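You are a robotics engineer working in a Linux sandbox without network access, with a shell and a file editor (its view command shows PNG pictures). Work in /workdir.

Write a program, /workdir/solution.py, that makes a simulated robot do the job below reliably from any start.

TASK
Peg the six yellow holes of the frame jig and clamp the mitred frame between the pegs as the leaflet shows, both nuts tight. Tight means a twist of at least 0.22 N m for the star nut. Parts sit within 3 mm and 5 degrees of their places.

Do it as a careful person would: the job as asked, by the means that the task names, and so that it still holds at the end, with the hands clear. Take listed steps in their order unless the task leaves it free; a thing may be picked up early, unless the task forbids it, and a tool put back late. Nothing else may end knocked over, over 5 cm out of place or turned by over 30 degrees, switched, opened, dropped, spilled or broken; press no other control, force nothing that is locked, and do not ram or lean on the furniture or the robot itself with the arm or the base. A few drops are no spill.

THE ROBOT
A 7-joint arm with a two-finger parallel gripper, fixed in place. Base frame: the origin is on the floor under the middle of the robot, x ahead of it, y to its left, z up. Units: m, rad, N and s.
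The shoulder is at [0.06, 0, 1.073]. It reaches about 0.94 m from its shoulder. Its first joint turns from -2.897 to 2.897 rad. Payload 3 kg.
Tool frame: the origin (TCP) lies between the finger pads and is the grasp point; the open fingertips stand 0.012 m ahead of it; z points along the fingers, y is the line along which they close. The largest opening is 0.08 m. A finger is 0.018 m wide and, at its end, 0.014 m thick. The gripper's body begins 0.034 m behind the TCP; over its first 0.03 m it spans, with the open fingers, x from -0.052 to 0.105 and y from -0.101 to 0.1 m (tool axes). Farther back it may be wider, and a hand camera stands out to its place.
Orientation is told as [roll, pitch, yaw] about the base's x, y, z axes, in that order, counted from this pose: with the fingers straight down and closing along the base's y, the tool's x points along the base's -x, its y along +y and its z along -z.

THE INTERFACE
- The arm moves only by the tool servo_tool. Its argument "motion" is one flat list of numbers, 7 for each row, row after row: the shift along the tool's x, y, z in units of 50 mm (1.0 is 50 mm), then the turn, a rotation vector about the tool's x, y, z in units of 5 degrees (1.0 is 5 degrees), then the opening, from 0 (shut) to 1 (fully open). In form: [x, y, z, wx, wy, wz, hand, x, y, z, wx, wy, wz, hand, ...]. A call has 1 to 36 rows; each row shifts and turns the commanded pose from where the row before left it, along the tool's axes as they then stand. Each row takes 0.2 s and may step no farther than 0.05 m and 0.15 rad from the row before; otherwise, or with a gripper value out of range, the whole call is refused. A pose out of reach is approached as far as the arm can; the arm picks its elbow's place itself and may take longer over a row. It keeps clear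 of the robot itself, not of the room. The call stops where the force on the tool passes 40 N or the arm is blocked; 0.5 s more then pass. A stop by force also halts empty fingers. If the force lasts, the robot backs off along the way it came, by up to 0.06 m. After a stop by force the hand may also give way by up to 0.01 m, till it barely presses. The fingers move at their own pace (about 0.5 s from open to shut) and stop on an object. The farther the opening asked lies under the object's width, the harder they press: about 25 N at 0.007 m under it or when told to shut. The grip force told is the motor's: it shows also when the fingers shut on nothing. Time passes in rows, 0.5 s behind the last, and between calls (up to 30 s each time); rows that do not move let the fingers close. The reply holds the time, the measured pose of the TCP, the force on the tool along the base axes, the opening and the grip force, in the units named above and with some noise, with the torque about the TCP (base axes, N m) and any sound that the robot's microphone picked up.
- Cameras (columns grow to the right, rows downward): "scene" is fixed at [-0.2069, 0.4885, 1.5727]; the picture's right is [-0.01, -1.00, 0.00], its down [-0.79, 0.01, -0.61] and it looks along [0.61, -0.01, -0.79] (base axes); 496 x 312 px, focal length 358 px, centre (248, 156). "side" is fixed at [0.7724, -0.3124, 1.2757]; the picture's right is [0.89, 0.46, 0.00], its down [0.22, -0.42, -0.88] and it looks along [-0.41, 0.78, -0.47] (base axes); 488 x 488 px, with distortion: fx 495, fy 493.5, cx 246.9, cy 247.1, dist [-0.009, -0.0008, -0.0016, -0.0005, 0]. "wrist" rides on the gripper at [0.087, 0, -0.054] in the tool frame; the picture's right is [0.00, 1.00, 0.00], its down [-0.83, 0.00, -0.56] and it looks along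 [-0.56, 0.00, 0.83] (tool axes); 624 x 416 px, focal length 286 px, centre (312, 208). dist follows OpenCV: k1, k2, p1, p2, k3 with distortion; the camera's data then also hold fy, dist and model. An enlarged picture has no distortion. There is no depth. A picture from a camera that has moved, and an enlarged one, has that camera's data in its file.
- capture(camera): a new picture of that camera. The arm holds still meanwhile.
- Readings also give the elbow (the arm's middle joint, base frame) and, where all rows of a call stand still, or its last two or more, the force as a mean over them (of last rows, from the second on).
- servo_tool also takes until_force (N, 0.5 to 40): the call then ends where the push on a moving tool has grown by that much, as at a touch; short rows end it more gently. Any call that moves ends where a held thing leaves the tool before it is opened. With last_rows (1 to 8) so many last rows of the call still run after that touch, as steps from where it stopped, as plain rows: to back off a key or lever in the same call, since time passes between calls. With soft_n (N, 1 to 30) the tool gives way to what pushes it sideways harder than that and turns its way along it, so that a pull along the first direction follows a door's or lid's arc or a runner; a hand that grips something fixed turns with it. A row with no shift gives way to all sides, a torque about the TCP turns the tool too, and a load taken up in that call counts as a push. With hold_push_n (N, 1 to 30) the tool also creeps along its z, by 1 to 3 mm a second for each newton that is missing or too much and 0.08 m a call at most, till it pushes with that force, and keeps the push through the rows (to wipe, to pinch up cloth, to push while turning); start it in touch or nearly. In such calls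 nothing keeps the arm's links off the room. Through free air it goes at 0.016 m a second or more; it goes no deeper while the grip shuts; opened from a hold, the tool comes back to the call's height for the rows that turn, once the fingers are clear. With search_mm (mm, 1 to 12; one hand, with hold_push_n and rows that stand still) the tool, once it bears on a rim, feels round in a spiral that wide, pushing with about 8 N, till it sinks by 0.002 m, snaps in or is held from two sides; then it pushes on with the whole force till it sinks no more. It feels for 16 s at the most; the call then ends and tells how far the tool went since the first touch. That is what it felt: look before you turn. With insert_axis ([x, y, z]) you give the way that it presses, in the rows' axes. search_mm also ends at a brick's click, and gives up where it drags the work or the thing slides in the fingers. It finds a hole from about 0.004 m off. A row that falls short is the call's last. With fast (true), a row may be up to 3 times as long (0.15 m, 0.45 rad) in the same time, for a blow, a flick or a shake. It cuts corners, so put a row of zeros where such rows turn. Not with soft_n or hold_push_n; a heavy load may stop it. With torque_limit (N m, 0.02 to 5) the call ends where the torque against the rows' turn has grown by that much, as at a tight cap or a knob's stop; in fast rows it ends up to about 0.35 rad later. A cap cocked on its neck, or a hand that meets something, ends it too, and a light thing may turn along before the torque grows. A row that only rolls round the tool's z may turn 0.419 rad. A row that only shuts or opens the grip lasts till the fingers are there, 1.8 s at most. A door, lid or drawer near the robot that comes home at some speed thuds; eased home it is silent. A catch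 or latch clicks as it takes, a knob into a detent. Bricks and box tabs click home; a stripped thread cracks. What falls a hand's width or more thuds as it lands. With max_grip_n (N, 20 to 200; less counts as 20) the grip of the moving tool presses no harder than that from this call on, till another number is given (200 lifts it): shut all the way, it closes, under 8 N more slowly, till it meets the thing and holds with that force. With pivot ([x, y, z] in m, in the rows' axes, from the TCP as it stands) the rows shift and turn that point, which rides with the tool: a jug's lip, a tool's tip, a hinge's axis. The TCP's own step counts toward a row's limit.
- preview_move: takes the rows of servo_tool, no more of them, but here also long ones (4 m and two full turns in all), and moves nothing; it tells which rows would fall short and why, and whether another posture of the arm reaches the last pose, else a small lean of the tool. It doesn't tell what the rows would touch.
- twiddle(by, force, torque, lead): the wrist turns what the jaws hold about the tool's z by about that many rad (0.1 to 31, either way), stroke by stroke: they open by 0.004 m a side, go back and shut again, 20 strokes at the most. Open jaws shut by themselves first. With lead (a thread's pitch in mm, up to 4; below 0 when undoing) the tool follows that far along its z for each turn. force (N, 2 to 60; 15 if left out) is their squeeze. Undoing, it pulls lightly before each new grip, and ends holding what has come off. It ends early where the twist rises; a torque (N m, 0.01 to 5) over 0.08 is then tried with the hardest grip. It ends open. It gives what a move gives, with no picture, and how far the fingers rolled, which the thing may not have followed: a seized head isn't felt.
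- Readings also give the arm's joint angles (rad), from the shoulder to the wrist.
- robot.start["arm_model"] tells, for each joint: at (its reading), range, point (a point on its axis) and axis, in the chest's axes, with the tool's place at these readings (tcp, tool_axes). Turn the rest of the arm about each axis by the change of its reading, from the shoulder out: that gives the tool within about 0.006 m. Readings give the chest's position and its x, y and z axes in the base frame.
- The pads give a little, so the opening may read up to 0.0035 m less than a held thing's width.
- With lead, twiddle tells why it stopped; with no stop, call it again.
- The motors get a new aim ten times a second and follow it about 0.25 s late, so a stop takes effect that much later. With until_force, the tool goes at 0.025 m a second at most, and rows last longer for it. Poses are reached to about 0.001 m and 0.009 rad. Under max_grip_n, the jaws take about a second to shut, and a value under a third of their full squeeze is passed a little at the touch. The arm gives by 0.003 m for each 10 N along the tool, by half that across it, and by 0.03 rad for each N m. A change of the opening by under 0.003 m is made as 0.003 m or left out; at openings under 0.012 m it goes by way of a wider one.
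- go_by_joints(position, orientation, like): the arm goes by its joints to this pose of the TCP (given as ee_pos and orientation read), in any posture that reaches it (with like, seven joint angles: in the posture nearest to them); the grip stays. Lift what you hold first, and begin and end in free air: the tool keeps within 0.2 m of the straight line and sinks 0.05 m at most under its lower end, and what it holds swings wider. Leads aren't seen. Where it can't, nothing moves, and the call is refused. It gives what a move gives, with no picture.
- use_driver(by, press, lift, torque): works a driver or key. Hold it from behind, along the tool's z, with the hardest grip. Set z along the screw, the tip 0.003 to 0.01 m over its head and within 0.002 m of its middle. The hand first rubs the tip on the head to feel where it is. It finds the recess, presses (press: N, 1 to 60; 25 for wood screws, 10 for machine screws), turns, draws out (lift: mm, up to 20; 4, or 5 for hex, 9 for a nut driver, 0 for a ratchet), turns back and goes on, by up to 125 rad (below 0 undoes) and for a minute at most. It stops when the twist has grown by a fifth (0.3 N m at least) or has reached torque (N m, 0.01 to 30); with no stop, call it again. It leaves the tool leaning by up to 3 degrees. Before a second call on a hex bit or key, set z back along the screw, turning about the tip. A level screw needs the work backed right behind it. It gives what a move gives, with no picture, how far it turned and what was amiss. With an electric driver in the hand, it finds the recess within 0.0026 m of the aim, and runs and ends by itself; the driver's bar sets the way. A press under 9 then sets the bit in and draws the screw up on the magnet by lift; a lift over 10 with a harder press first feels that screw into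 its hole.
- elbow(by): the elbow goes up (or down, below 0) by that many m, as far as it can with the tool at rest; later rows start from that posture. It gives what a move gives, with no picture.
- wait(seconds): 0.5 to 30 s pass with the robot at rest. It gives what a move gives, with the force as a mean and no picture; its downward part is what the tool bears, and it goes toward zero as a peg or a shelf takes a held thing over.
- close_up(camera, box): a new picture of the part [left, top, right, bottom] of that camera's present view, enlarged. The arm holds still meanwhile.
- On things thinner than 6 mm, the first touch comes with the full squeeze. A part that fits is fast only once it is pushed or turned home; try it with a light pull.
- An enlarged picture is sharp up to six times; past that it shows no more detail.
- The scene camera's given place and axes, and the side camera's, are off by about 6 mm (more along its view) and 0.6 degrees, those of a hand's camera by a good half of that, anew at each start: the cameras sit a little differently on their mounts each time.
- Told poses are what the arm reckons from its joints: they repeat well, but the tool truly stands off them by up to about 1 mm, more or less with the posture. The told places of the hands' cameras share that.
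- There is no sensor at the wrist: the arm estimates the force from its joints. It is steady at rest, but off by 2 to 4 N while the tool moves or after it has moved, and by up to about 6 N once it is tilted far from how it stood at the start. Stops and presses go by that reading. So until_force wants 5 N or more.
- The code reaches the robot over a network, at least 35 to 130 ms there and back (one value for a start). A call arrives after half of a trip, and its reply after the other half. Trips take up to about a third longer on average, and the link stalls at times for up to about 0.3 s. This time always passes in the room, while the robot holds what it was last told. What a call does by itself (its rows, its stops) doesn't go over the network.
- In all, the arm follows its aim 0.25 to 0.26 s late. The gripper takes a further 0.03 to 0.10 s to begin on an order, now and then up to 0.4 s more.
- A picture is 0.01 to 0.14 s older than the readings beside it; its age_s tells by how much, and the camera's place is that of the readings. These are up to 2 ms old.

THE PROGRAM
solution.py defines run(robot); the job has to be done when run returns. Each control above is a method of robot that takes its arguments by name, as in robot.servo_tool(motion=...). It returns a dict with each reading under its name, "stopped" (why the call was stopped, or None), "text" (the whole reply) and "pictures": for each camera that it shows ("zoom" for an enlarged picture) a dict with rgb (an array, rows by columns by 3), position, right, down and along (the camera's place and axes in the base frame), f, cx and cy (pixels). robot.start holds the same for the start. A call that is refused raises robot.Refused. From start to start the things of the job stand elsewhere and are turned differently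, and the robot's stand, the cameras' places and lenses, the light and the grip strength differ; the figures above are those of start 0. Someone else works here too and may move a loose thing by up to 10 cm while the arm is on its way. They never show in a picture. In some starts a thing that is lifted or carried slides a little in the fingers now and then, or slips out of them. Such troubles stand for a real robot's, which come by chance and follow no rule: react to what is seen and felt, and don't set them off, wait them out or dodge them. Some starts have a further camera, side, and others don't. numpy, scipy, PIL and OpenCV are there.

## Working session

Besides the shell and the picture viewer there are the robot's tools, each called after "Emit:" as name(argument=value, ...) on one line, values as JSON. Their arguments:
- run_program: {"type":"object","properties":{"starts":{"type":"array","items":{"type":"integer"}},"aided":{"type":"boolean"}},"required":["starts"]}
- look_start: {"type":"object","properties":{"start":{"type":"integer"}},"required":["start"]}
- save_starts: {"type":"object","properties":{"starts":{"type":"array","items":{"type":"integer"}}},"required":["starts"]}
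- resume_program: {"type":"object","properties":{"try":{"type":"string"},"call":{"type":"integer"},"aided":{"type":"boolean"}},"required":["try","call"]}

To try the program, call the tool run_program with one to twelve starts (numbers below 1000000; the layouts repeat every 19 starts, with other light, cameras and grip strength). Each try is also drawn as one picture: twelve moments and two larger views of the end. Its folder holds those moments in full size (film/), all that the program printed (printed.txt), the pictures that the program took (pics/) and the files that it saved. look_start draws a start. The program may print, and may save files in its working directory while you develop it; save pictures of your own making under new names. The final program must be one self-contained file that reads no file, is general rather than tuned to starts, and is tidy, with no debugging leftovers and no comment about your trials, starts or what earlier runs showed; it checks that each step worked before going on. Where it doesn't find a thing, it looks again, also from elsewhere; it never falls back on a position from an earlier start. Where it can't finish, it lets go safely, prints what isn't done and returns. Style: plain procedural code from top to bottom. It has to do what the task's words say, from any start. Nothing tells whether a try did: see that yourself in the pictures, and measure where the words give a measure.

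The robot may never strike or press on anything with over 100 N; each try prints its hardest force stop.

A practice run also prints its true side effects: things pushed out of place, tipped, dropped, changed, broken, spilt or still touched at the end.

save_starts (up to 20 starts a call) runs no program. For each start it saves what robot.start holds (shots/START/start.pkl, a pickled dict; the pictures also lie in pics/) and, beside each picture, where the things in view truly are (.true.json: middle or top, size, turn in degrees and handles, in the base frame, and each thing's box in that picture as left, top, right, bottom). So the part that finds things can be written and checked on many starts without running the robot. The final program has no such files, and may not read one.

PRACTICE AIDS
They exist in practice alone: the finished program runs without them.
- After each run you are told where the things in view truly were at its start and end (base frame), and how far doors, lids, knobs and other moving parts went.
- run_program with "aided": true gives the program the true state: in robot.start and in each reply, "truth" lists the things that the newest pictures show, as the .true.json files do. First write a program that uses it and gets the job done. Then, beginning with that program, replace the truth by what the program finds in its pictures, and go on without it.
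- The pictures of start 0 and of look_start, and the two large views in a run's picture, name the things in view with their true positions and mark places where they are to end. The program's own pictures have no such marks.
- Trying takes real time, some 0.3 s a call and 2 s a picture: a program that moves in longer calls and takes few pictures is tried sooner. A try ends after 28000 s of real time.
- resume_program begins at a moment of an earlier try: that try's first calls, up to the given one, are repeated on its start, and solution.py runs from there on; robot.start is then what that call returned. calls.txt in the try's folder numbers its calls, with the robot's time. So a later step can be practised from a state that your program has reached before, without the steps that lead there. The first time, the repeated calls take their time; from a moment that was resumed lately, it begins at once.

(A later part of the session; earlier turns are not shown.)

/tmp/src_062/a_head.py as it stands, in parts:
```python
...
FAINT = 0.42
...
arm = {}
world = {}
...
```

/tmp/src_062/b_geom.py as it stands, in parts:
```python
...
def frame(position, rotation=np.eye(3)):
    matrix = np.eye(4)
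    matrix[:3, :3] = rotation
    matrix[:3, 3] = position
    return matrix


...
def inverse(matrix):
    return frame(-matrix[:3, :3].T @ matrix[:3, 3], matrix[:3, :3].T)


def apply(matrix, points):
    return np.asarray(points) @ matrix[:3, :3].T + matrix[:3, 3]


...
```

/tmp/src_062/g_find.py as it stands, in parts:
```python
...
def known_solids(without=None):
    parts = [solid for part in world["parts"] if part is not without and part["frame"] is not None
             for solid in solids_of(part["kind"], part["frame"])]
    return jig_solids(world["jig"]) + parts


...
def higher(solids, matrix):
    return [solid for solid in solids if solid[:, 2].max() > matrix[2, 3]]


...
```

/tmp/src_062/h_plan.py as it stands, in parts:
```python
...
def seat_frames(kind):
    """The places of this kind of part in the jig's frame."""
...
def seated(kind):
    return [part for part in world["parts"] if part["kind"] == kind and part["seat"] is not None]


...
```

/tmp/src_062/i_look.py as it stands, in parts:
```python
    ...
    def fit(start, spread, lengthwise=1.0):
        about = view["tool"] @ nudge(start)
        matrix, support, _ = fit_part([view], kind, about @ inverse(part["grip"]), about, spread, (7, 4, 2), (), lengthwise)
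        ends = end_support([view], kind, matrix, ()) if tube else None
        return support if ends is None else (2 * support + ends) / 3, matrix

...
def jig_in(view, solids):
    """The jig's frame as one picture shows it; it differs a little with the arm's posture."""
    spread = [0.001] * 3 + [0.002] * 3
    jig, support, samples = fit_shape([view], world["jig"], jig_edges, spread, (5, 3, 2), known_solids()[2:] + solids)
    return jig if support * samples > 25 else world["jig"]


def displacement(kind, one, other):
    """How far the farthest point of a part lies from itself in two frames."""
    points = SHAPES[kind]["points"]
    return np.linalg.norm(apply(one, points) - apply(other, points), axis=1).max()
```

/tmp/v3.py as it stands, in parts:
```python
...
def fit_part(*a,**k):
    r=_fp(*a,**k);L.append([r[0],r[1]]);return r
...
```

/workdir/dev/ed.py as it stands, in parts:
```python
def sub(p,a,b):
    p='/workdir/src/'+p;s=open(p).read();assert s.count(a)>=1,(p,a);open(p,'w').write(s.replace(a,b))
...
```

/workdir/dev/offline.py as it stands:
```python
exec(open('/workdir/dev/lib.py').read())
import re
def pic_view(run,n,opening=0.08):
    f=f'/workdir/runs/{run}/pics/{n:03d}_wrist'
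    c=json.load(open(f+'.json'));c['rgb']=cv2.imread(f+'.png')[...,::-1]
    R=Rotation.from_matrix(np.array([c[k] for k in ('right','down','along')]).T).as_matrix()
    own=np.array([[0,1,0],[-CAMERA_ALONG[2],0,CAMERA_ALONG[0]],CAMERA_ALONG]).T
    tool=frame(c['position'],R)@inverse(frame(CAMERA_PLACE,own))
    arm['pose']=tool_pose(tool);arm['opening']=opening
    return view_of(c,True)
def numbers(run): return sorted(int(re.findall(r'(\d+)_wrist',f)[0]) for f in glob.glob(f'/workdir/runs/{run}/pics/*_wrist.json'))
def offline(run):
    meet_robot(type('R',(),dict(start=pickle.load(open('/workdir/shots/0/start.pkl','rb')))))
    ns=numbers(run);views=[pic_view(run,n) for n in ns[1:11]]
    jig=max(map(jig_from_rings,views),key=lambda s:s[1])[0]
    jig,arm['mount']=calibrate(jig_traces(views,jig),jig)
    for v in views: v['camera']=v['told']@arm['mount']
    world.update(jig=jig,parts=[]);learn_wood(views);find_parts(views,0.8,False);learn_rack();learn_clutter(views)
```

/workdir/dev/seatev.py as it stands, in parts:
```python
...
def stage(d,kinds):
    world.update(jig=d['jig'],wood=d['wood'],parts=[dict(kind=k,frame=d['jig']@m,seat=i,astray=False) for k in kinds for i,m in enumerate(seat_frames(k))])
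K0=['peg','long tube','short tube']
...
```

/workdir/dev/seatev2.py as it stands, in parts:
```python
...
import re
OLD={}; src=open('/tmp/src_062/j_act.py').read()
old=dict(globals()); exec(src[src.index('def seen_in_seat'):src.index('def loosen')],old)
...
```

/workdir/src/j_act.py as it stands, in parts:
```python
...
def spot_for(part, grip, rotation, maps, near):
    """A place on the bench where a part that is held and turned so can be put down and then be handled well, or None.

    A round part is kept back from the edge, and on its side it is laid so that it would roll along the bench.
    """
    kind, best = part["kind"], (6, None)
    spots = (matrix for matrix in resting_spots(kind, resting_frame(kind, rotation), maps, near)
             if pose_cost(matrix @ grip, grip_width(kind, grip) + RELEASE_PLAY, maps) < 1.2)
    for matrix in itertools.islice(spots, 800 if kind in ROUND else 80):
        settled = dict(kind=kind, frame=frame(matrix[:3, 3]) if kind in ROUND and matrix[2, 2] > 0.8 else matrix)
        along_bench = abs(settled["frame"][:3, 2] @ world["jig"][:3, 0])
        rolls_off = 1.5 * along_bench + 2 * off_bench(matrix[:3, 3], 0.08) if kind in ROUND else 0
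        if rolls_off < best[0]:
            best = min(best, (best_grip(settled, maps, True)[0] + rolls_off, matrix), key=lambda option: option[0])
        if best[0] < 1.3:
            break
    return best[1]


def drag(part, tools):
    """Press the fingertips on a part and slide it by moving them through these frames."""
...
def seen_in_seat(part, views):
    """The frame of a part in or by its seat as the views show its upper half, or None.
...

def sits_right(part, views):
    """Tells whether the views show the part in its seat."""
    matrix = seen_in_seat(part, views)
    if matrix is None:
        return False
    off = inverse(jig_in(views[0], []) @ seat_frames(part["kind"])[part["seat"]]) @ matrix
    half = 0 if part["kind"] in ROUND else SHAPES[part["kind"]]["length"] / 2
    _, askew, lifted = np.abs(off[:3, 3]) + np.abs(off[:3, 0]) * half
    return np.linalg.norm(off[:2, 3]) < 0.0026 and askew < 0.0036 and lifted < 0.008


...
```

Emit:
run_program(starts=[1020,92,93,94,95,96], aided=true)

```text
start 1020: the program ran to its end; ended at 359 s after 244 calls; force stops 0; side effects: none; picture: runs/063_start1020/film.png
truly, at the start (base frame, m): locating peg middle [0.191, 0.453, 0.772], turned -45.0 degrees; locating peg middle [0.225, 0.486, 0.772], turned -45.0 degrees; locating peg middle [0.259, 0.52, 0.772], turned -45.0 degrees; locating peg middle [0.293, 0.554, 0.772], turned -45.0 degrees; locating peg middle [0.327, 0.588, 0.772], turned -45.0 degrees; locating peg middle [0.361, 0.622, 0.772], turned -45.0 degrees; long mitred tube middle [0.344, 0.697, 0.75], turned 42.0 degrees; long mitred tube middle [0.294, 0.748, 0.75], turned 42.0 degrees; short mitred tube middle [0.185, 0.577, 0.75], turned 64.0 degrees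; short mitred tube middle [0.095, 0.572, 0.75], turned 42.0 degrees; clamp bridge middle [0.561, 0.205, 0.748], turned -147.0 degrees; clamp bridge middle [0.676, 0.386, 0.748], turned -152.0 degrees; star nut middle [0.598, 0.305, 0.751], turned -72.0 degrees; star nut middle [0.643, 0.231, 0.751], turned -39.0 degrees; pointed upright middle [0.624, 0.115, 0.752], turned -45.0 degrees; left fixture clamp lever middle [0.712, -0.011, 0.892], turned to 98.0 degrees (shut 0.0, open 98.0)
truly, at the end (base frame, m): locating peg middle [0.339, 0.396, 0.788], turned -46.0 degrees; locating peg middle [0.41, 0.325, 0.788], turned -45.0 degrees; locating peg middle [0.516, 0.432, 0.788], turned -45.0 degrees; locating peg middle [0.446, 0.502, 0.788], turned -45.0 degrees; locating peg middle [0.481, 0.325, 0.788], turned -45.0 degrees; locating peg middle [0.375, 0.502, 0.788], turned -45.0 degrees; long mitred tube middle [0.39, 0.377, 0.79], turned -45.0 degrees; long mitred tube middle [0.465, 0.451, 0.79], turned 135.0 degrees; short mitred tube middle [0.482, 0.36, 0.79], turned 45.0 degrees; short mitred tube middle [0.373, 0.469, 0.79], turned -135.0 degrees; clamp bridge middle [0.399, 0.442, 0.808], turned -45.0 degrees; clamp bridge middle [0.456, 0.386, 0.808], turned 135.0 degrees; star nut middle [0.598, 0.305, 0.751], turned -72.0 degrees; star nut middle [0.643, 0.231, 0.751], turned -39.0 degrees; pointed upright middle [0.624, 0.115, 0.752], turned -45.0 degrees; leaflet middle [0.606, 0.744, 0.873], turned -44.0 degrees
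truly, parts that move: left fixture clamp lever turns from 0 (shut) to 98 (open) degrees: 98 at the start, 98 to 98 on the way, 98 at the end; welding arm turns from 0 (shut) to 50 (open) degrees: 0 at the start, 0 to 0 on the way, 0 at the end; left fixture clamp plunger slides from -1 (shut) to 14 (open) mm: 12.1 at the start, 12.1 to 12.1 on the way, 12.1 at the end
Trying again: the short tube would not go into its place.

start 92: the program ran to its end; ended at 330 s after 221 calls; force stops 0; side effects: none; picture: runs/063_start92/film.png
truly, at the start (base frame, m): locating peg middle [0.156, 0.488, 0.772], turned -45.0 degrees; locating peg middle [0.19, 0.522, 0.772], turned -45.0 degrees; locating peg middle [0.223, 0.556, 0.772], turned -45.0 degrees; locating peg middle [0.257, 0.59, 0.772], turned -45.0 degrees; locating peg middle [0.291, 0.624, 0.772], turned -45.0 degrees; locating peg middle [0.325, 0.658, 0.772], turned -45.0 degrees; long mitred tube middle [0.269, 0.67, 0.75], turned 48.0 degrees; long mitred tube middle [0.23, 0.767, 0.75], turned -133.0 degrees; short mitred tube middle [0.126, 0.54, 0.75], turned 48.0 degrees; short mitred tube middle [0.125, 0.635, 0.75], turned -154.0 degrees; clamp bridge middle [0.302, 0.314, 0.748], turned -117.0 degrees; clamp bridge middle [0.454, 0.207, 0.748], turned -96.0 degrees; star nut middle [0.566, 0.312, 0.751], turned -46.0 degrees; star nut middle [0.654, 0.382, 0.751], turned -124.0 degrees
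truly, at the end (base frame, m): locating peg middle [0.41, 0.537, 0.788], turned -43.0 degrees; locating peg middle [0.375, 0.36, 0.788], turned -45.0 degrees; locating peg middle [0.481, 0.467, 0.788], turned -82.0 degrees; locating peg middle [0.339, 0.537, 0.788], turned -60.0 degrees; locating peg middle [0.304, 0.431, 0.788], turned -44.0 degrees; locating peg middle [0.446, 0.36, 0.788], turned -45.0 degrees; long mitred tube middle [0.428, 0.487, 0.79], turned 135.0 degrees; long mitred tube middle [0.357, 0.411, 0.79], turned -44.0 degrees; short mitred tube middle [0.45, 0.397, 0.79], turned 45.0 degrees; short mitred tube middle [0.336, 0.502, 0.79], turned -135.0 degrees; clamp bridge middle [0.42, 0.421, 0.808], turned -45.0 degrees; clamp bridge middle [0.365, 0.477, 0.808], turned -45.0 degrees; star nut middle [0.566, 0.312, 0.751], turned -46.0 degrees; star nut middle [0.654, 0.382, 0.751], turned -124.0 degrees; leaflet middle [0.55, 0.697, 0.873], turned -41.0 degrees; pointed upright middle [0.589, 0.15, 0.752], turned -45.0 degrees
truly, parts that move: left fixture clamp lever turns from 0 (shut) to 98 (open) degrees: 98 at the start, 98 to 98 on the way, 98 at the end; left fixture clamp plunger slides from -1 (shut) to 14 (open) mm: 12.1 at the start, 12.1 to 12.1 on the way, 12.1 at the end

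start 93: the program ran to its end; ended at 420 s after 269 calls; force stops 0; side effects: none; picture: runs/063_start93/film.png
truly, at the start (base frame, m): locating peg middle [0.262, 0.453, 0.772], turned -45.0 degrees; locating peg middle [0.296, 0.486, 0.772], turned -45.0 degrees; locating peg middle [0.33, 0.52, 0.772], turned -45.0 degrees; locating peg middle [0.363, 0.554, 0.772], turned -45.0 degrees; locating peg middle [0.397, 0.588, 0.772], turned -45.0 degrees; locating peg middle [0.431, 0.622, 0.772], turned -45.0 degrees; long mitred tube middle [0.703, 0.432, 0.75], turned 92.0 degrees; long mitred tube middle [0.346, 0.644, 0.75], turned -122.0 degrees; short mitred tube middle [0.6, 0.582, 0.75], turned 124.0 degrees; short mitred tube middle [0.175, 0.536, 0.75], turned 46.0 degrees; clamp bridge middle [0.323, 0.372, 0.748], turned 98.0 degrees; clamp bridge middle [0.576, 0.203, 0.748], turned -164.0 degrees; star nut middle [0.632, 0.26, 0.751], turned 174.0 degrees; star nut middle [0.723, 0.295, 0.751], turned -62.0 degrees
truly, at the end (base frame, m): locating peg middle [0.587, 0.431, 0.788], turned -45.0 degrees; locating peg middle [0.41, 0.396, 0.788], turned -46.0 degrees; locating peg middle [0.516, 0.502, 0.788], turned -44.0 degrees; locating peg middle [0.445, 0.502, 0.788], turned -44.0 degrees; locating peg middle [0.552, 0.325, 0.788], turned -44.0 degrees; locating peg middle [0.481, 0.325, 0.788], turned -44.0 degrees; long mitred tube middle [0.536, 0.45, 0.79], turned 135.0 degrees; long mitred tube middle [0.461, 0.377, 0.79], turned -45.0 degrees; short mitred tube middle [0.443, 0.468, 0.79], turned -135.0 degrees; short mitred tube middle [0.55, 0.357, 0.79], turned 48.0 degrees; clamp bridge middle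 [0.47, 0.442, 0.808], turned 135.0 degrees; clamp bridge middle [0.526, 0.386, 0.808], turned 135.0 degrees; star nut middle [0.632, 0.26, 0.751], turned 174.0 degrees; star nut middle [0.723, 0.295, 0.751], turned -62.0 degrees; pointed upright middle [0.695, 0.115, 0.752], turned -45.0 degrees; leaflet middle [0.682, 0.727, 0.873], turned -48.0 degrees
truly, parts that move: left fixture clamp lever turns from 0 (shut) to 98 (open) degrees: 98 at the start, 98 to 98 on the way, 98 at the end; left fixture clamp plunger slides from -1 (shut) to 14 (open) mm: 12.1 at the start, 12.1 to 12.1 on the way, 12.1 at the end
Trying again: the short tube slipped out of the fingers.
Trying again: the short tube is not where it was.

start 94: the program ran to its end; ended at 736 s after 451 calls; force stops 1, the hardest at 40 N; side effects: none; picture: runs/063_start94/film.png
truly, at the start (base frame, m): locating peg middle [0.505, 0.235, 0.772], turned -90.0 degrees; locating peg middle [0.553, 0.235, 0.772], turned -90.0 degrees; locating peg middle [0.601, 0.235, 0.772], turned -90.0 degrees; locating peg middle [0.649, 0.235, 0.772], turned -90.0 degrees; locating peg middle [0.697, 0.235, 0.772], turned -90.0 degrees; locating peg middle [0.745, 0.235, 0.772], turned -90.0 degrees; long mitred tube middle [0.73, 0.281, 0.75], turned 1.0 degrees; long mitred tube middle [0.731, 0.339, 0.75], turned -11.0 degrees; short mitred tube middle [0.445, 0.301, 0.75], turned 96.0 degrees; short mitred tube middle [0.564, 0.309, 0.75], turned 1.0 degrees; clamp bridge middle [0.513, 0.061, 0.748], turned -21.0 degrees; clamp bridge middle [0.577, -0.212, 0.748], turned -55.0 degrees; star nut middle [0.692, -0.174, 0.751], turned 73.0 degrees; star nut middle [0.71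, -0.26, 0.751], turned 8.0 degrees; grill rod middle [0.55, 0.425, 0.76], turned 0.0 degrees; grill rod middle [0.55, 0.465, 0.76], turned 0.0 degrees
truly, at the end (base frame, m): locating peg middle [0.57, 0.09, 0.788], turned -90.0 degrees; locating peg middle [0.67, 0.14, 0.788], turned -86.0 degrees; locating peg middle [0.57, -0.01, 0.788], turned -90.0 degrees; locating peg middle [0.72, 0.09, 0.788], turned -88.0 degrees; locating peg middle [0.62, -0.06, 0.788], turned -90.0 degrees; locating peg middle [0.72, -0.01, 0.788], turned -95.0 degrees; long mitred tube middle [0.698, 0.041, 0.79], turned 90.0 degrees; long mitred tube middle [0.593, 0.04, 0.79], turned -90.0 degrees; short mitred tube middle [0.646, -0.037, 0.79], turned 0.0 degrees; short mitred tube middle [0.645, 0.118, 0.79], turned -180.0 degrees; clamp bridge middle [0.645, 0.0, 0.808], turned -90.0 degrees; clamp bridge middle [0.644, 0.081, 0.808], turned -90.0 degrees; star nut middle [0.692, -0.174, 0.751], turned 73.0 degrees; star nut middle [0.71, -0.26, 0.751], turned 8.0 degrees; leaflet middle [0.947, 0.121, 0.873], turned -94.0 degrees; pointed upright middle [0.572, -0.31, 0.752], turned -90.0 degrees
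truly, parts that move: left fixture clamp lever turns from 0 (shut) to 98 (open) degrees: 98 at the start, 98 to 98 on the way, 98 at the end; left fixture clamp plunger slides from -1 (shut) to 14 (open) mm: 12.1 at the start, 12.1 to 12.1 on the way, 12.1 at the end
Trying again: the long tube slipped out of the fingers.
Trying again: the short tube would not go into its place.
Trying again: the long tube is not in its place.
Trying again: the short tube slipped out of the fingers.

start 95: the program ran to its end; ended at 554 s after 356 calls; force stops 0; side effects: none; picture: runs/063_start95/film.png
truly, at the start (base frame, m): locating peg middle [0.226, 0.488, 0.772], turned -45.0 degrees; locating peg middle [0.26, 0.522, 0.772], turned -45.0 degrees; locating peg middle [0.294, 0.556, 0.772], turned -45.0 degrees; locating peg middle [0.328, 0.59, 0.772], turned -45.0 degrees; locating peg middle [0.362, 0.624, 0.772], turned -45.0 degrees; locating peg middle [0.396, 0.658, 0.772], turned -45.0 degrees; long mitred tube middle [0.461, 0.684, 0.75], turned 133.0 degrees; long mitred tube middle [0.321, 0.763, 0.75], turned 36.0 degrees; short mitred tube middle [0.259, 0.613, 0.75], turned 46.0 degrees; short mitred tube middle [0.165, 0.628, 0.75], turned 51.0 degrees; clamp bridge middle [0.504, 0.244, 0.748], turned -119.0 degrees; clamp bridge middle [0.577, 0.161, 0.748], turned -21.0 degrees; star nut middle [0.633, 0.364, 0.751], turned -34.0 degrees; star nut middle [0.695, 0.306, 0.751], turned -74.0 degrees; grill rod middle [0.124, 0.654, 0.76], turned 45.0 degrees; grill rod middle [0.095, 0.682, 0.76], turned 45.0 degrees
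truly, at the end (base frame, m): locating peg middle [0.481, 0.538, 0.788], turned -45.0 degrees; locating peg middle [0.516, 0.361, 0.788], turned -45.0 degrees; locating peg middle [0.552, 0.467, 0.788], turned -53.0 degrees; locating peg middle [0.446, 0.361, 0.788], turned -45.0 degrees; locating peg middle [0.375, 0.431, 0.788], turned -45.0 degrees; locating peg middle [0.41, 0.538, 0.788], turned -46.0 degrees; long mitred tube middle [0.5, 0.487, 0.79], turned 135.0 degrees; long mitred tube middle [0.427, 0.411, 0.79], turned -45.0 degrees; short mitred tube middle [0.518, 0.394, 0.79], turned 46.0 degrees; short mitred tube middle [0.409, 0.503, 0.79], turned -135.0 degrees; clamp bridge middle [0.434, 0.477, 0.808], turned -45.0 degrees; clamp bridge middle [0.491, 0.422, 0.808], turned -45.0 degrees; star nut middle [0.633, 0.364, 0.751], turned -34.0 degrees; star nut middle [0.695, 0.306, 0.751], turned -74.0 degrees; pointed upright middle [0.659, 0.15, 0.752], turned -45.0 degrees; leaflet middle [0.672, 0.722, 0.873], turned -49.0 degrees
truly, parts that move: left fixture clamp lever turns from 0 (shut) to 98 (open) degrees: 98 at the start, 98 to 98 on the way, 98 at the end; left fixture clamp plunger slides from -1 (shut) to 14 (open) mm: 12.1 at the start, 12.1 to 12.1 on the way, 12.1 at the end
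Trying again: the short tube would not go into its place.
Trying again: the long tube is not in its place.
Trying again: the short tube is not where it was.

start 96: the program ran to its end; ended at 378 s after 260 calls; force stops 0; side effects: none; picture: runs/063_start96/film.png
truly, at the start (base frame, m): locating peg middle [0.262, 0.382, 0.772], turned -45.0 degrees; locating peg middle [0.296, 0.416, 0.772], turned -45.0 degrees; locating peg middle [0.33, 0.45, 0.772], turned -45.0 degrees; locating peg middle [0.363, 0.484, 0.772], turned -45.0 degrees; locating peg middle [0.397, 0.518, 0.772], turned -45.0 degrees; locating peg middle [0.431, 0.552, 0.772], turned -45.0 degrees; long mitred tube middle [0.363, 0.566, 0.75], turned 46.0 degrees; long mitred tube middle [0.307, 0.606, 0.75], turned -151.0 degrees; short mitred tube middle [0.231, 0.445, 0.75], turned 52.0 degrees; short mitred tube middle [0.168, 0.475, 0.75], turned -127.0 degrees; clamp bridge middle [0.628, 0.485, 0.748], turned -170.0 degrees; clamp bridge middle [0.452, 0.155, 0.748], turned 30.0 degrees; star nut middle [0.564, 0.177, 0.751], turned -161.0 degrees; star nut middle [0.747, 0.25, 0.751], turned -10.0 degrees
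truly, at the end (base frame, m): locating peg middle [0.445, 0.431, 0.788], turned -46.0 degrees; locating peg middle [0.516, 0.432, 0.788], turned -45.0 degrees; locating peg middle [0.41, 0.325, 0.788], turned -46.0 degrees; locating peg middle [0.552, 0.254, 0.788], turned -45.0 degrees; locating peg middle [0.587, 0.361, 0.788], turned -46.0 degrees; locating peg middle [0.481, 0.254, 0.788], turned -44.0 degrees; long mitred tube middle [0.535, 0.381, 0.79], turned 135.0 degrees; long mitred tube middle [0.46, 0.307, 0.79], turned -45.0 degrees; short mitred tube middle [0.553, 0.289, 0.79], turned 45.0 degrees; short mitred tube middle [0.444, 0.398, 0.79], turned -135.0 degrees; clamp bridge middle [0.527, 0.315, 0.808], turned 135.0 degrees; clamp bridge middle [0.47, 0.372, 0.808], turned 135.0 degrees; star nut middle [0.564, 0.177, 0.751], turned -161.0 degrees; star nut middle [0.747, 0.25, 0.751], turned -10.0 degrees; pointed upright middle [0.695, 0.044, 0.752], turned -45.0 degrees; leaflet middle [0.752, 0.584, 0.873], turned -44.0 degrees
truly, parts that move: left fixture clamp lever turns from 0 (shut) to 98 (open) degrees: 98 at the start, 98 to 98 on the way, 98 at the end; left fixture clamp plunger slides from -1 (shut) to 14 (open) mm: 12.1 at the start, 12.1 to 12.1 on the way, 12.1 at the end
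Trying again: the short tube is not in its place.
```

```bash
cd /workdir; for s in 92 93; do echo == $s; grep "SHIFT\|CHECK short\|CHECK long\|TROUBLE\|HOLD short" runs/063_start$s/log.txt | cut -c1-190 | tail -22; done; for s in 1020 94 95 96; do echo == $s; grep "SHIFT\|TROUBLE\|CHECK.*False" runs/063_start$s/log.txt | cut -c1-170; done; grep -B1 "passed its limit" runs/063_start94/log.txt | cut -c1-250
```

```text
== 92
[116 t174] CHECK long tube 0 True (-0.5 -0.1 -0.3 0 0 0.2) [np.float64(0.24), np.float64(0.59)] true [0.1 0.1 0.3] tilt 0
[131 t197] CHECK long tube 1 True (0 0 0 0 0 0) [np.float64(0.79), np.float64(0.98)] true [-0.   0.1  0.4] tilt 0
[137 t204] CHECK long tube 0 True (-0.3 0.1 -0.5 0 0 0.2) [np.float64(0.24), np.float64(0.41)] true [0.1 0.1 0.3] tilt 0
[137 t204] CHECK long tube 1 True (0.2 -0.1 -0.2 0 0 -0.1) [np.float64(0.96), np.float64(0.85)] true [-0.   0.1  0.4] tilt 0
[145 t216] HOLD short tube (0.7 -0.5 0.7 0 -0.2 -0.1) fits 4 1.0 1.0 jig (0 0 -0.7 -0.1 0 -0.1) part (-77.5 -0.5 60.9 0 0 -90) true [-1.4  0.4 -0.1] tilt 0
[155 t231] CHECK short tube 1 True (0 -1 -2.3 0 1.1 -0.1) [np.float64(1.0), np.float64(1.0)] true [0.7 1.7 0.8] tilt 0
[163 t242] HOLD short tube (-0.3 0.2 0.5 0 -0.2 0.1) fits 4 0.87 0.91 jig (0 0 -0.3 0 0 0) part (77 -0.1 60.7 0.2 -0.4 90) true [-0.3 -0.2  0.7] tilt 0
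[163 t242] SHIFT 3 (23.8 -0.2 8 0 0.3 -0.1)
[173 t258] CHECK short tube 0 True (0 -0.3 -3.4 0 -0.2 -0.3) [np.float64(0.86), np.float64(0.99)] true [3.9 2.6 0.4] tilt 0
[179 t265] CHECK short tube 1 True (0 -0.3 0.1 0 0.5 0) [np.float64(0.99), np.float64(0.95)] true [-1.3 -1.3  0.8] tilt 0
[179 t265] CHECK short tube 0 True (0 -0.2 -0.1 0 -0.2 -0.4) [np.float64(0.95), np.float64(0.99)] true [3.9 2.6 0.4] tilt 0
[179 t265] CHECK long tube 0 True (0 -0.5 -0.2 0 0 -0.2) [np.float64(0.23), np.float64(0.28)] true [ 2.1 -0.9  0.3] tilt 0
[179 t265] CHECK long tube 1 True (0 0.2 -0.4 0 0 0.5) [np.float64(0.28), np.float64(0.96)] true [-1.   1.1  0.4] tilt 0
== 93
[115 t170] CHECK long tube 0 True (-0.8 -0.7 -0.2 0 0 0.7) [np.float64(0.26), np.float64(0.52)] true [-1.  -1.  -0.1] tilt 0
[131 t194] CHECK long tube 1 True (-0.9 0.4 -0.2 0 0 0) [np.float64(0.78), np.float64(1.0)] true [-0.1 -1.5  0.3] tilt 0
[137 t201] CHECK long tube 1 True (-1.1 0.1 -0.5 0 0 0.3) [np.float64(0.89), np.float64(0.87)] true [-0.1 -1.5  0.3] tilt 0
[137 t201] CHECK long tube 0 True (-0.3 -0.4 -0.6 0 0 0.2) [np.float64(0.29), np.float64(0.36)] true [-1.  -1.  -0.1] tilt 0
[144 t212] TROUBLE the short tube slipped out of the fingers
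[157 t231] CHECK long tube 1 True (-1 0.1 -0.5 0 0 0.3) [np.float64(0.92), np.float64(0.86)] true [-0.1 -1.5  0.3] tilt 0
[157 t231] CHECK long tube 0 True (-0.4 -0.3 -0.7 0 0 0.3) [np.float64(0.27), np.float64(0.39)] true [-1.  -1.  -0.1] tilt 0
[165 t243] TROUBLE the short tube is not where it was
[177 t262] CHECK long tube 1 True (-1.1 0.2 -0.4 0 0 0.3) [np.float64(0.93), np.float64(0.87)] true [-0.1 -1.5  0.3] tilt 0
[177 t262] CHECK long tube 0 True (-0.4 -0.4 -0.6 0 0 0.3) [np.float64(0.28), np.float64(0.44)] true [-1.  -1.  -0.1] tilt 0
[185 t276] HOLD short tube (-0.7 0.4 1.1 0 -0.5 0) fits 4 0.86 1.0 jig (-0.2 -0.4 -0.3 0.1 0 0.1) part (76.8 -0.9 61.3 0 -0.5 89.7) true [-1.  -0.6 -2.8] tilt 4
[185 t276] SHIFT 0 (21.1 -0.4 7.3 0 7.5 0)
[195 t292] CHECK short tube 0 True (0 -0.4 -3.3 0 -0.3 -0.1) [np.float64(0.95), np.float64(1.0)] true [-4.1 -4.7  0.5] tilt 0
[220 t346] HOLD short tube (0.1 0.2 0.5 0 -0.2 -0.1) fits 4 1.0 1.0 jig (-0.6 0 0.3 0 0 0) part (-76.1 0.1 60.4 0 -0.1 -90.4) true [ 1.  -0.2  0.4] tilt 0
[230 t362] CHECK short tube 1 True (0.1 -1 -3.1 0 -0.4 -0.2) [np.float64(1.0), np.float64(1.0)] true [-1.1 -1.1 -0.2] tilt 0
[236 t374] CHECK short tube 0 False (0 0.6 -0.4 0 -0.8 2.8) [np.float64(1.0), np.float64(1.0)] true [-3.1 -2.7  0.5] tilt 0
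[242 t382] CHECK short tube 0 True (0 0.5 -1.3 0 -0.5 2.4) [np.float64(1.0), np.float64(1.0)] true [-3.1 -2.7  0.5] tilt 0
[242 t382] CHECK short tube 1 True (0 -0.6 -1 0 1.2 -0.3) [np.float64(1.0), np.float64(0.89)] true [-1.1 -1.1 -0.2] tilt 0
[242 t382] CHECK long tube 1 True (0 0.2 -0.4 0 0 0.3) [np.float64(0.89), np.float64(0.93)] true [-0.1 -1.5  0.3] tilt 0
[242 t382] CHECK long tube 0 True (0 -0.4 -0.2 0 0 0.3) [np.float64(0.27), np.float64(0.23)] true [-1.  -1.  -0.1] tilt 0
== 1020
[161 t230] SHIFT 2 (19.9 -0.1 8.8 11.4 0.1 179.6)
[171 t246] TROUBLE the short tube would not go into its place
== 94
[109 t167] TROUBLE the long tube slipped out of the fingers
[177 t275] SHIFT 1 (21.4 -0.3 8.1 0 7.5 -0.1)
[205 t321] TROUBLE the short tube would not go into its place
[223 t350] CHECK long tube 1 False (7.5 0.2 -0.2 0 0 1.1) [np.float64(0.95), np.float64(0.89)] true [0.4 7.6 0.6] tilt 0
[229 t358] CHECK long tube 1 False (7 0.2 -0.1 0 0 1.3) [np.float64(0.89), np.float64(0.98)] true [0.4 7.6 0.6] tilt 0
[229 t358] TROUBLE the long tube is not in its place
[300 t464] TROUBLE the short tube slipped out of the fingers
== 95
[147 t221] SHIFT 1 (20.6 0 9.3 0 6.8 0)
[175 t270] TROUBLE the short tube would not go into its place
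[194 t300] CHECK long tube 1 False (6.6 0 -0.5 0 0 0.4) [np.float64(0.24), np.float64(0.58)] true [-4.3  5.5 -0.7] tilt 0
[200 t309] CHECK long tube 1 False (6.6 0 -0.2 0 0 0.4) [np.float64(0.23), np.float64(0.83)] true [-4.3  5.5 -0.7] tilt 0
[200 t309] TROUBLE the long tube is not in its place
[272 t425] TROUBLE the short tube is not where it was
== 96
[145 t212] SHIFT 0 (20.8 -0.1 8.7 0 7 -0.1)
[179 t263] CHECK short tube 0 False (0 0.3 -1.6 0 -0.1 3.3) [np.float64(0.85), np.float64(1.0)] true [-2.3 -2.5  0.6] tilt 0
[185 t271] CHECK short tube 0 False (0 0.7 -0.8 0 -0.5 3.3) [np.float64(1.0), np.float64(1.0)] true [-2.3 -2.5  0.6] tilt 0
[185 t271] TROUBLE the short tube is not in its place
[337 t526]     servo 8 {'hold_push_n': 14} [0.8682, -0.1662, 0.7744] [0.0, 0.506, 3.107] F [-4.9, -1.5, 13.7] T [0.16, 0.12, -0.16] o 0.0297 J [-0.54, 1.22, 0.46, 1.18, -0.66, 0.36, -3.01]  
[338 t528]     servo 20 {'hold_push_n': 14} [0.8396, -0.166, 0.7686] [-0.007, 0.509, 3.102] F [-0.6, -1.2, -0.7] T [0.07, 0.0, 0.06] o 0.0297 J [-0.58, 1.14, 0.42, 1.36, -0.7, 0.26, -2.95] {'stopped': 'stopped in row 13: the force on the tool passed 
```

```bash
cd /workdir; cat > dev/seatev3.py <<'EOF'
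exec(open('/workdir/dev/seatev.py').read().split('def probe')[0])
def along(part,views):
    m=seen_in_seat(part,views); kind='short tube'
    if m is None: return None
    solids=higher(known_solids(part)[2:], part["frame"])
    def upper(_, points): return points[:, 2] > part["frame"][2, 3]+0.005
    R=[]
    for a in (0,-0.0025,0.0025,-0.005,0.005):
        g=m@frame([a,0,0]); f,s,n=fit_part(views,kind,g,g,[0.002]+[1e-6]*5,(3,2),solids,0,upper)
        R.append((s,(inverse(jig_in(views[0], []) @ seat_frames(kind)[part["seat"]])@f)[0,3]*1000))
    b=max(R,key=lambda r:r[0]-0.01*abs(r[1])); return round(b[1],1),round(b[0],2),round(R[0][0],2)
def one(f):
    d=pickle.load(open(f,'rb')); run=d['run'][-4:]; out=[]
    if run in('1001','1012','1019','1020','1022','1025','1027','1032'): return out
    stage(d,K0); return [along(p,d['triples'][-3][1]) for p in seated('short tube')]
if __name__=='__main__':
    with mp.Pool(2) as P: R=sum(P.map(one,[f for f in sorted(glob.glob('/tmp/seat_0*.pkl')) if '1005' not in f],1),[])
    print(np.array(R).T)
    for s in (92,93,94,95,96,1020):
        V=[]
        with open(f'/workdir/runs/063_start{s}/views.pkl','rb') as f:
            try:
                while True: V.append(pickle.load(f))
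            except EOFError: pass
        V=[v for v in V if 'check_frame' in v['tag'] and 'check_seat' not in v['tag']]
        for k in range(0,len(V),3):
            T=V[k:k+3]; world.update(T[0]['world']); arm.update(T[0]['arm'])
            if len(seated('short tube'))==2:
                views=[dict(v['view'],rgb=cv2.imdecode(v['view']['rgb'],1)) for v in T]
                for p in seated('short tube'):
                    t=min([t for t in T[0]['truth'] if t['name']=='short mitred tube'],key=lambda t:np.linalg.norm(t['centre']-p['frame'][:3,3]))
                    print(s,T[0]['n'],p['seat'],along(p,views),'true',(apply(inverse(world['jig']@seat_frames('short tube')[p['seat']]),np.array(t['centre']))*1000).round(1))
EOF
OMP_NUM_THREADS=1 python dev/seatev3.py 2>&1 | sed 's/np.float64//g'
```

```text
[[-4.9  -3.2   4.9   3.6   5.1  -5.    5.5  -3.    4.7   4.9   5.   -2.7   4.    2.7   4.7   5.    4.3  -4.6   4.   -5.4   4.9  -5.1   3.8  -5.4   4.3   4.2  -5.4  -6.    4.2  -5.6   5.2  -4.1
   4.7   4.2   5.4  -5.5   3.9  -3.    4.8   4.6   4.   -5.7 ]
 [ 0.39  0.58  0.56  0.35  0.35  0.27  0.37  0.46  0.39  0.4   0.53  0.83  0.41  0.38  0.33  0.23  0.55  0.22  0.43  0.39  0.38  0.43  0.48  0.35  0.44  0.41  0.37  0.25  0.36  0.34  0.37  0.32
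   0.45  0.32  0.26  0.3   0.55  0.75  0.39  0.26  0.46  0.29]
 [ 0.    0.    0.    0.    0.    0.    0.    0.    0.    0.    0.    0.    0.    0.    0.    0.    0.    0.    0.    0.    0.    0.    0.    0.    0.    0.    0.    0.    0.    0.    0.    0.
   0.    0.    0.    0.    0.    0.    0.    0.    0.    0.  ]]
92 175 1 ((-4.7), (0.35), 0.0) true [1.8 0.  0.2]
92 175 0 ((4.8), (0.91), 0.0) true [ 4.6 -0.9  0.2]
93 232 0 ((4.9), (0.46), 0.0) true [-4.3  0.4  0.1]
93 232 1 ((2.4), (0.53), 0.0) true [ 1.5 -0.6  0.1]
94 406 0 ((4.7), (0.61), 0.0) true [ 1.6  0.3 -0. ]
94 406 1 ((2.9), (0.33), 0.0) true [-0.5 -1.3 -0. ]
95 323 1 ((-5.3), (0.34), 0.0) true [-0.1  0.5 -0.4]
95 323 0 ((-5.5), (0.35), 0.0) true [ 0.2 -0.6 -0.4]
96 175 1 ((-4.4), (0.45), 0.0) true [-0.3 -0.2  0.3]
96 175 0 ((-5.5), (0.67), 0.0) true [-3.8  0.1  0.3]
96 230 1 ((-5.3), (0.49), 0.0) true [-0.3 -0.2  0.3]
96 230 0 ((4.4), (0.66), 0.0) true [0.5 0.1 0.3]
1020 212 0 ((-6.0), (0.22), 0.0) true [-0.2  0.2  0.6]
1020 212 1 ((-2.8), (0.46), 0.0) true [-0.3 -1.   0.6]
```

```bash
cd /workdir; sed -i 's/solids=higher(known_solids(part)\[2:\], part\["frame"\])/solids=[s for s in known_solids(part)[2:] if s[:,2].max()>part["frame"][2,3]+0.012]/' dev/seatev3.py; OMP_NUM_THREADS=1 python dev/seatev3.py 2>&1 | sed 's/np.float64//g'
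```

```text
[[-1.   -1.7  -0.1   0.6   0.7  -0.8  -0.3   0.4  -0.4  -0.5  -0.8  -1.8  -1.   -1.    0.4  -1.    1.8   1.1  -0.7  -0.3  -1.1  -1.3   0.2   0.4  -0.4  -1.3  -0.9  -0.4  -1.3  -0.8   0.   -1.8
   1.    0.1  -0.7  -1.1  -0.9  -1.5  -0.4  -0.5   0.6  -1.  ]
 [ 0.79  0.94  0.78  0.74  0.8   0.73  0.82  0.91  0.88  0.92  0.73  0.74  0.81  0.83  0.57  0.9   0.82  0.84  0.84  0.84  0.88  0.83  0.68  0.81  0.84  0.79  0.85  0.82  0.82  0.74  0.83  0.76
   0.83  0.84  0.83  0.93  0.84  0.91  0.81  0.83  0.59  0.84]
 [ 0.64  0.94  0.77  0.74  0.59  0.73  0.8   0.91  0.87  0.92  0.73  0.48  0.77  0.83  0.57  0.9   0.76  0.73  0.83  0.76  0.84  0.82  0.68  0.81  0.84  0.71  0.84  0.82  0.7   0.7   0.82  0.73
   0.72  0.82  0.7   0.93  0.84  0.9   0.79  0.83  0.59  0.84]]
92 175 1 ((2.7), (0.57), (0.45)) true [1.8 0.  0.2]
92 175 0 ((2.4), (0.82), (0.82)) true [ 4.6 -0.9  0.2]
93 232 0 ((-3.0), (0.77), (0.72)) true [-4.3  0.4  0.1]
93 232 1 ((-0.5), (0.79), (0.79)) true [ 1.5 -0.6  0.1]
94 406 0 ((-0.1), (0.84), (0.83)) true [ 1.6  0.3 -0. ]
94 406 1 ((-0.3), (0.8), (0.8)) true [-0.5 -1.3 -0. ]
95 323 1 ((-0.4), (0.76), (0.76)) true [-0.1  0.5 -0.4]
95 323 0 ((0.9), (0.73), (0.44)) true [ 0.2 -0.6 -0.4]
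96 175 1 ((-1.7), (0.79), (0.6)) true [-0.3 -0.2  0.3]
96 175 0 ((-4.6), (0.92), (0.85)) true [-3.8  0.1  0.3]
96 230 1 ((-1.2), (0.53), (0.53)) true [-0.3 -0.2  0.3]
96 230 0 ((1.8), (0.93), (0.8)) true [0.5 0.1 0.3]
1020 212 0 ((0.8), (0.81), (0.79)) true [-0.2  0.2  0.6]
1020 212 1 ((-0.8), (0.81), (0.81)) true [-0.3 -1.   0.6]
```

```bash
cd /workdir; cp src/j_act.py /tmp/j_act_063.py; cat > /tmp/e5.py <<'EOF'
exec(open('dev/ed.py').read())
sub('j_act.py','''def sits_right(part, views):''','''def along_mitres(part, matrix, views):
    """The frame of a short tube in the frame, shifted along itself to where the views show the lines of its mitres."""
    def on_top(_, points):
        return points[:, 2] > part["frame"][2, 3] + 0.005

    solids, fits = higher(known_solids(part)[2:], frame([0, 0, 0.012]) @ part["frame"]), []
    for along in (0, -0.0025, 0.0025, -0.005, 0.005):
        guess = matrix @ frame([along, 0, 0])
        fitted, support, _ = fit_part(views, part["kind"], guess, guess, [0.002] + [1e-6] * 5, (3, 2), solids, 0, on_top)
        fits.append((support - 10 * displacement(part["kind"], fitted, matrix), fitted))
    return max([(0.5, matrix), *fits], key=lambda fit: fit[0])[1]


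def sits_right(part, views):''')
sub('j_act.py','''    return best[1]


def along_mitres(part, matrix, views):''','''    return along_mitres(part, best[1], views) if kind == "short tube" and len(views) > 1 and best[0] > FAINT else best[1]


def along_mitres(part, matrix, views):''')
sub('j_act.py','"""The frame of a short tube in the frame, shifted along itself to where the views show the lines of its mitres."""','"""This frame of a short tube, shifted along the tube to where the views show the lines of its mitres."""')
EOF
python /tmp/e5.py; OMP_NUM_THREADS=1 python dev/seatev2.py; cat > dev/seatev4.py <<'EOF'
exec(open('/workdir/dev/seatev.py').read().split('def probe')[0])
def one(path):
    V=[];out=[]
    with open(path,'rb') as f:
        try:
            while True:
                v=pickle.load(f)
                if ('check_frame' in v['tag'] or 'shortcomings' in v['tag']) and 'check_seat' not in v['tag']: V.append(v)
        except Exception: pass
    for k in range(0,len(V)-2,3):
        T=V[k:k+3]
        if T[2]['n']-T[0]['n']>8 or not T[0]['truth']: continue
        world.update(T[0]['world']); arm.update(T[0]['arm'])
        views=[{a:b for a,b in dict(v['view'],rgb=cv2.imdecode(v['view']['rgb'],1)).items() if a not in('edges','tints')} for v in T]
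        for p in seated('short tube'):
            ts=[t for t in T[0]['truth'] if t['name']=='short mitred tube']
            if not ts: continue
            t=min(ts,key=lambda t:np.linalg.norm(t['centre']-p['frame'][:3,3]))
            S=world['jig']@seat_frames('short tube')[p['seat']]; tr=apply(inverse(S),np.array(t['centre']))*1000
            m=seen_in_seat(p,views); e=[99,99] if m is None else (inverse(jig_in(views[0],[])@seat_frames('short tube')[p['seat']])@m)[:2,3]*1000
            out.append((path.split('/')[-2],T[0]['n'],len(seated('bridge')),sits_right(p,views),np.round(e,1),tr.round(1)))
    return out
if __name__=='__main__':
    F=[f for b in ('063','057','056','055','054','050') for f in sorted(glob.glob(f'/workdir/runs/{b}_*/views.pkl'))]
    with mp.Pool(2) as P: R=sum(P.map(one,F,1),[])
    print(len(F),len(R),'passed',sum(r[3] for r in R))
    for r in R:
        if not r[3] or np.linalg.norm(r[5])>2.9: print(*r)
EOF
OMP_NUM_THREADS=1 python dev/seatev4.py
```

```text
(0, 'long tube', 1) 21 old ok 21.0 new ok 21.0 min support 0.83 max xy/askew/lift [2.3 1.7 0.8]
(0, 'long tube', 3) 42 old ok 42.0 new ok 42.0 min support 0.8 max xy/askew/lift [1.2 2.6 1.1]
(1, 'long tube', 3) 42 old ok 42.0 new ok 42.0 min support 0.49 max xy/askew/lift [1.1 1.5 0.8]
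(1, 'short tube', 1) 20 old ok 20.0 new ok 20.0 min support 0.84 max xy/askew/lift [1.5 2.7 5.2]
(1, 'short tube', 3) 42 old ok 42.0 new ok 42.0 min support 0.79 max xy/askew/lift [2.3 2.2 3.1]
(2, 'long tube', 3) 42 old ok 42.0 new ok 42.0 min support 0.62 max xy/askew/lift [0.8 1.2 1.1]
(2, 'short tube', 3) 42 old ok 42.0 new ok 42.0 min support 0.79 max xy/askew/lift [2.5 2.7 4.4]
(3, 'long tube', 3) 58 old ok 58.0 new ok 58.0 min support 0.63 max xy/askew/lift [1.7 3.2 1.3]
(3, 'short tube', 3) 57 old ok 57.0 new ok 57.0 min support 0.72 max xy/askew/lift [2.4 3.2 4.9]
1020 96 3 short tube 3 False False 0.23 0 0 0
BAD 57 9 short tube 1 True False 0.79 0.83 1.15 20.76
BAD 61 9 short tube 3 False False 0.87 8.04 1.49 23.41
BAD 64 9 short tube 3 True False 0.86 0.55 0.97 21.03
BAD 73 9 short tube 3 False False 0.22 0 0 0
BAD 76 9 short tube 3 False False 0.19 0 0 0
51 18 passed 12
063_start92 175 0 False [ 2.7 -0.2] [1.8 0.  0.2]
063_start92 175 0 True [ 2.4 -0.2] [ 4.6 -0.9  0.2]
063_start93 232 0 False [-3.   0.6] [-4.3  0.4  0.1]
063_start94 219 0 False [7.9 0.9] [ 8.6  1.4 -0. ]
063_start95 190 0 False [6.7 0.1] [ 6.5  0.1 -0.4]
063_start96 175 0 False [-4.6  0.1] [-3.8  0.1  0.3]
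063_start96 206 0 False [-2.7 -1.1] [-0.3 -0.2  0.3]
```

```bash
cd /workdir; cat > /tmp/h.py <<'EOF'
import glob,re,numpy as np
R=[]
for f in glob.glob('/workdir/runs/0[3-6]*/log.txt'):
    for l in open(f):
        m=re.search(r'HOLD ([a-z ]+) \(([^)]*)\) fits (\d+) (\S+) (\S+) .*?(?:true \[([^\]]*)\] tilt (\S+))?$',l.strip())
        if m:
            d=np.array(m[2].split(),float); R.append((m[1],int(m[3]),float(m[4]),float(m[5]),d,m[6],f.split('/')[-2]))
for kind in ('peg','long tube','short tube','bridge','nut'):
    K=[r for r in R if r[0]==kind]; S=[r for r in K if r[1]>10]; A=[r for r in S if np.linalg.norm(r[4][:3])>2.5 or abs(r[4][4])>3]
    print(kind,len(K),'searched',len(S),'moved',len(A),'max fits',sorted(r[3] for r in A))
    for r in A:
        if r[3]<0.8 or kind=='short tube' and abs(r[4][0])>2.5: print('    ',r[6],r[2],r[3],r[4],r[5])
EOF
python /tmp/h.py | cut -c1-330
```

```text
peg 637 searched 38 moved 5 max fits [0.63, 0.72, 0.74, 0.92, 0.97]
     057_start75 0.5 0.74 [3.6 0.5 4.6 0.1 1.1 0. ] None
     054_start66 0.13 0.72 [-4.6 -0.1  5.2  0.2 13.4  0. ] None
     054_start67 0.24 0.63 [-1.3  0.   0.4 -0.2 15.1  0. ] None
long tube 197 searched 20 moved 8 max fits [0.92, 0.93, 0.95, 1.0, 1.0, 1.0, 1.0, 1.0]
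short tube 213 searched 14 moved 10 max fits [0.87, 0.87, 0.91, 0.94, 0.94, 0.96, 0.96, 0.97, 0.98, 1.0]
     063_start1020 0.21 0.87 [-6.6  0.1  3.6  0.  10.4  0.1] -0.9  0.1  0.7
     063_start94 0.08 0.94 [ 7.3  0.4 -0.7  0.  -0.8 -0.2] -2.  -0.6  1.3
bridge 173 searched 5 moved 4 max fits [0.7, 0.77, 0.9, 1.0]
     035_start3 0.43 0.7 [-9.9 -0.8 -3.8  0.  -4.8  0. ] 9.3 1.3 1.5
     056_start71 0.75 0.77 [ 0.6  0.3 -2.9 -0.1  0.2  0. ] None
nut 210 searched 54 moved 17 max fits [0.64, 0.65, 0.66, 0.66, 0.69, 0.73, 0.75, 0.77, 0.77, 0.79, 0.8, 0.82, 0.85, 0.85, 0.93, 0.93, 0.94]
     059_start85 0.63 0.65 [-0.3 -0.1  3.5 -0.4  0.   0. ]  0.7  1.1 -4.9
     035_start15 0.32 0.69 [-0.6  0.4 -2.4  0.7  0.4  0. ]  0.7 -0.5  1.1
     059_start89 0.63 0.77 [-0.1  0.  -1.4  0.  -3.1  0. ]  1.1 -0.1  1. 
     059_start89 0.61 0.64 [ 1.9  1.5  0.8  0.   0.  -0.1] -1.5  0.5  1.1
     059_start90 0.57 0.73 [ 0.2 -4.4 -0.4  3.1  0.   0. ] -0.5  4.7 -0.6
     059_start90 0.58 0.75 [ 0.1 -4.6 -0.5  1.8 -0.1  0. ] -0.8  4.5 -0.4
     059_start90 0.67 0.77 [-0.1 -0.6 -0.5  0.   3.9  0. ] 0.5 0.4 0.9
     059_start90 0.39 0.66 [ 0.5  0.4  0.8  0.2 -4.6  0. ] -0.1 -0.  -1. 
     059_start88 0.7 0.79 [-1.1  0.  -2.   0.  -4.1  0. ] -0.9  0.2  1.4
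     049_start302 0.52 0.66 [-0.6 -0.6  3.3  0.  -5.   0.2] None
```

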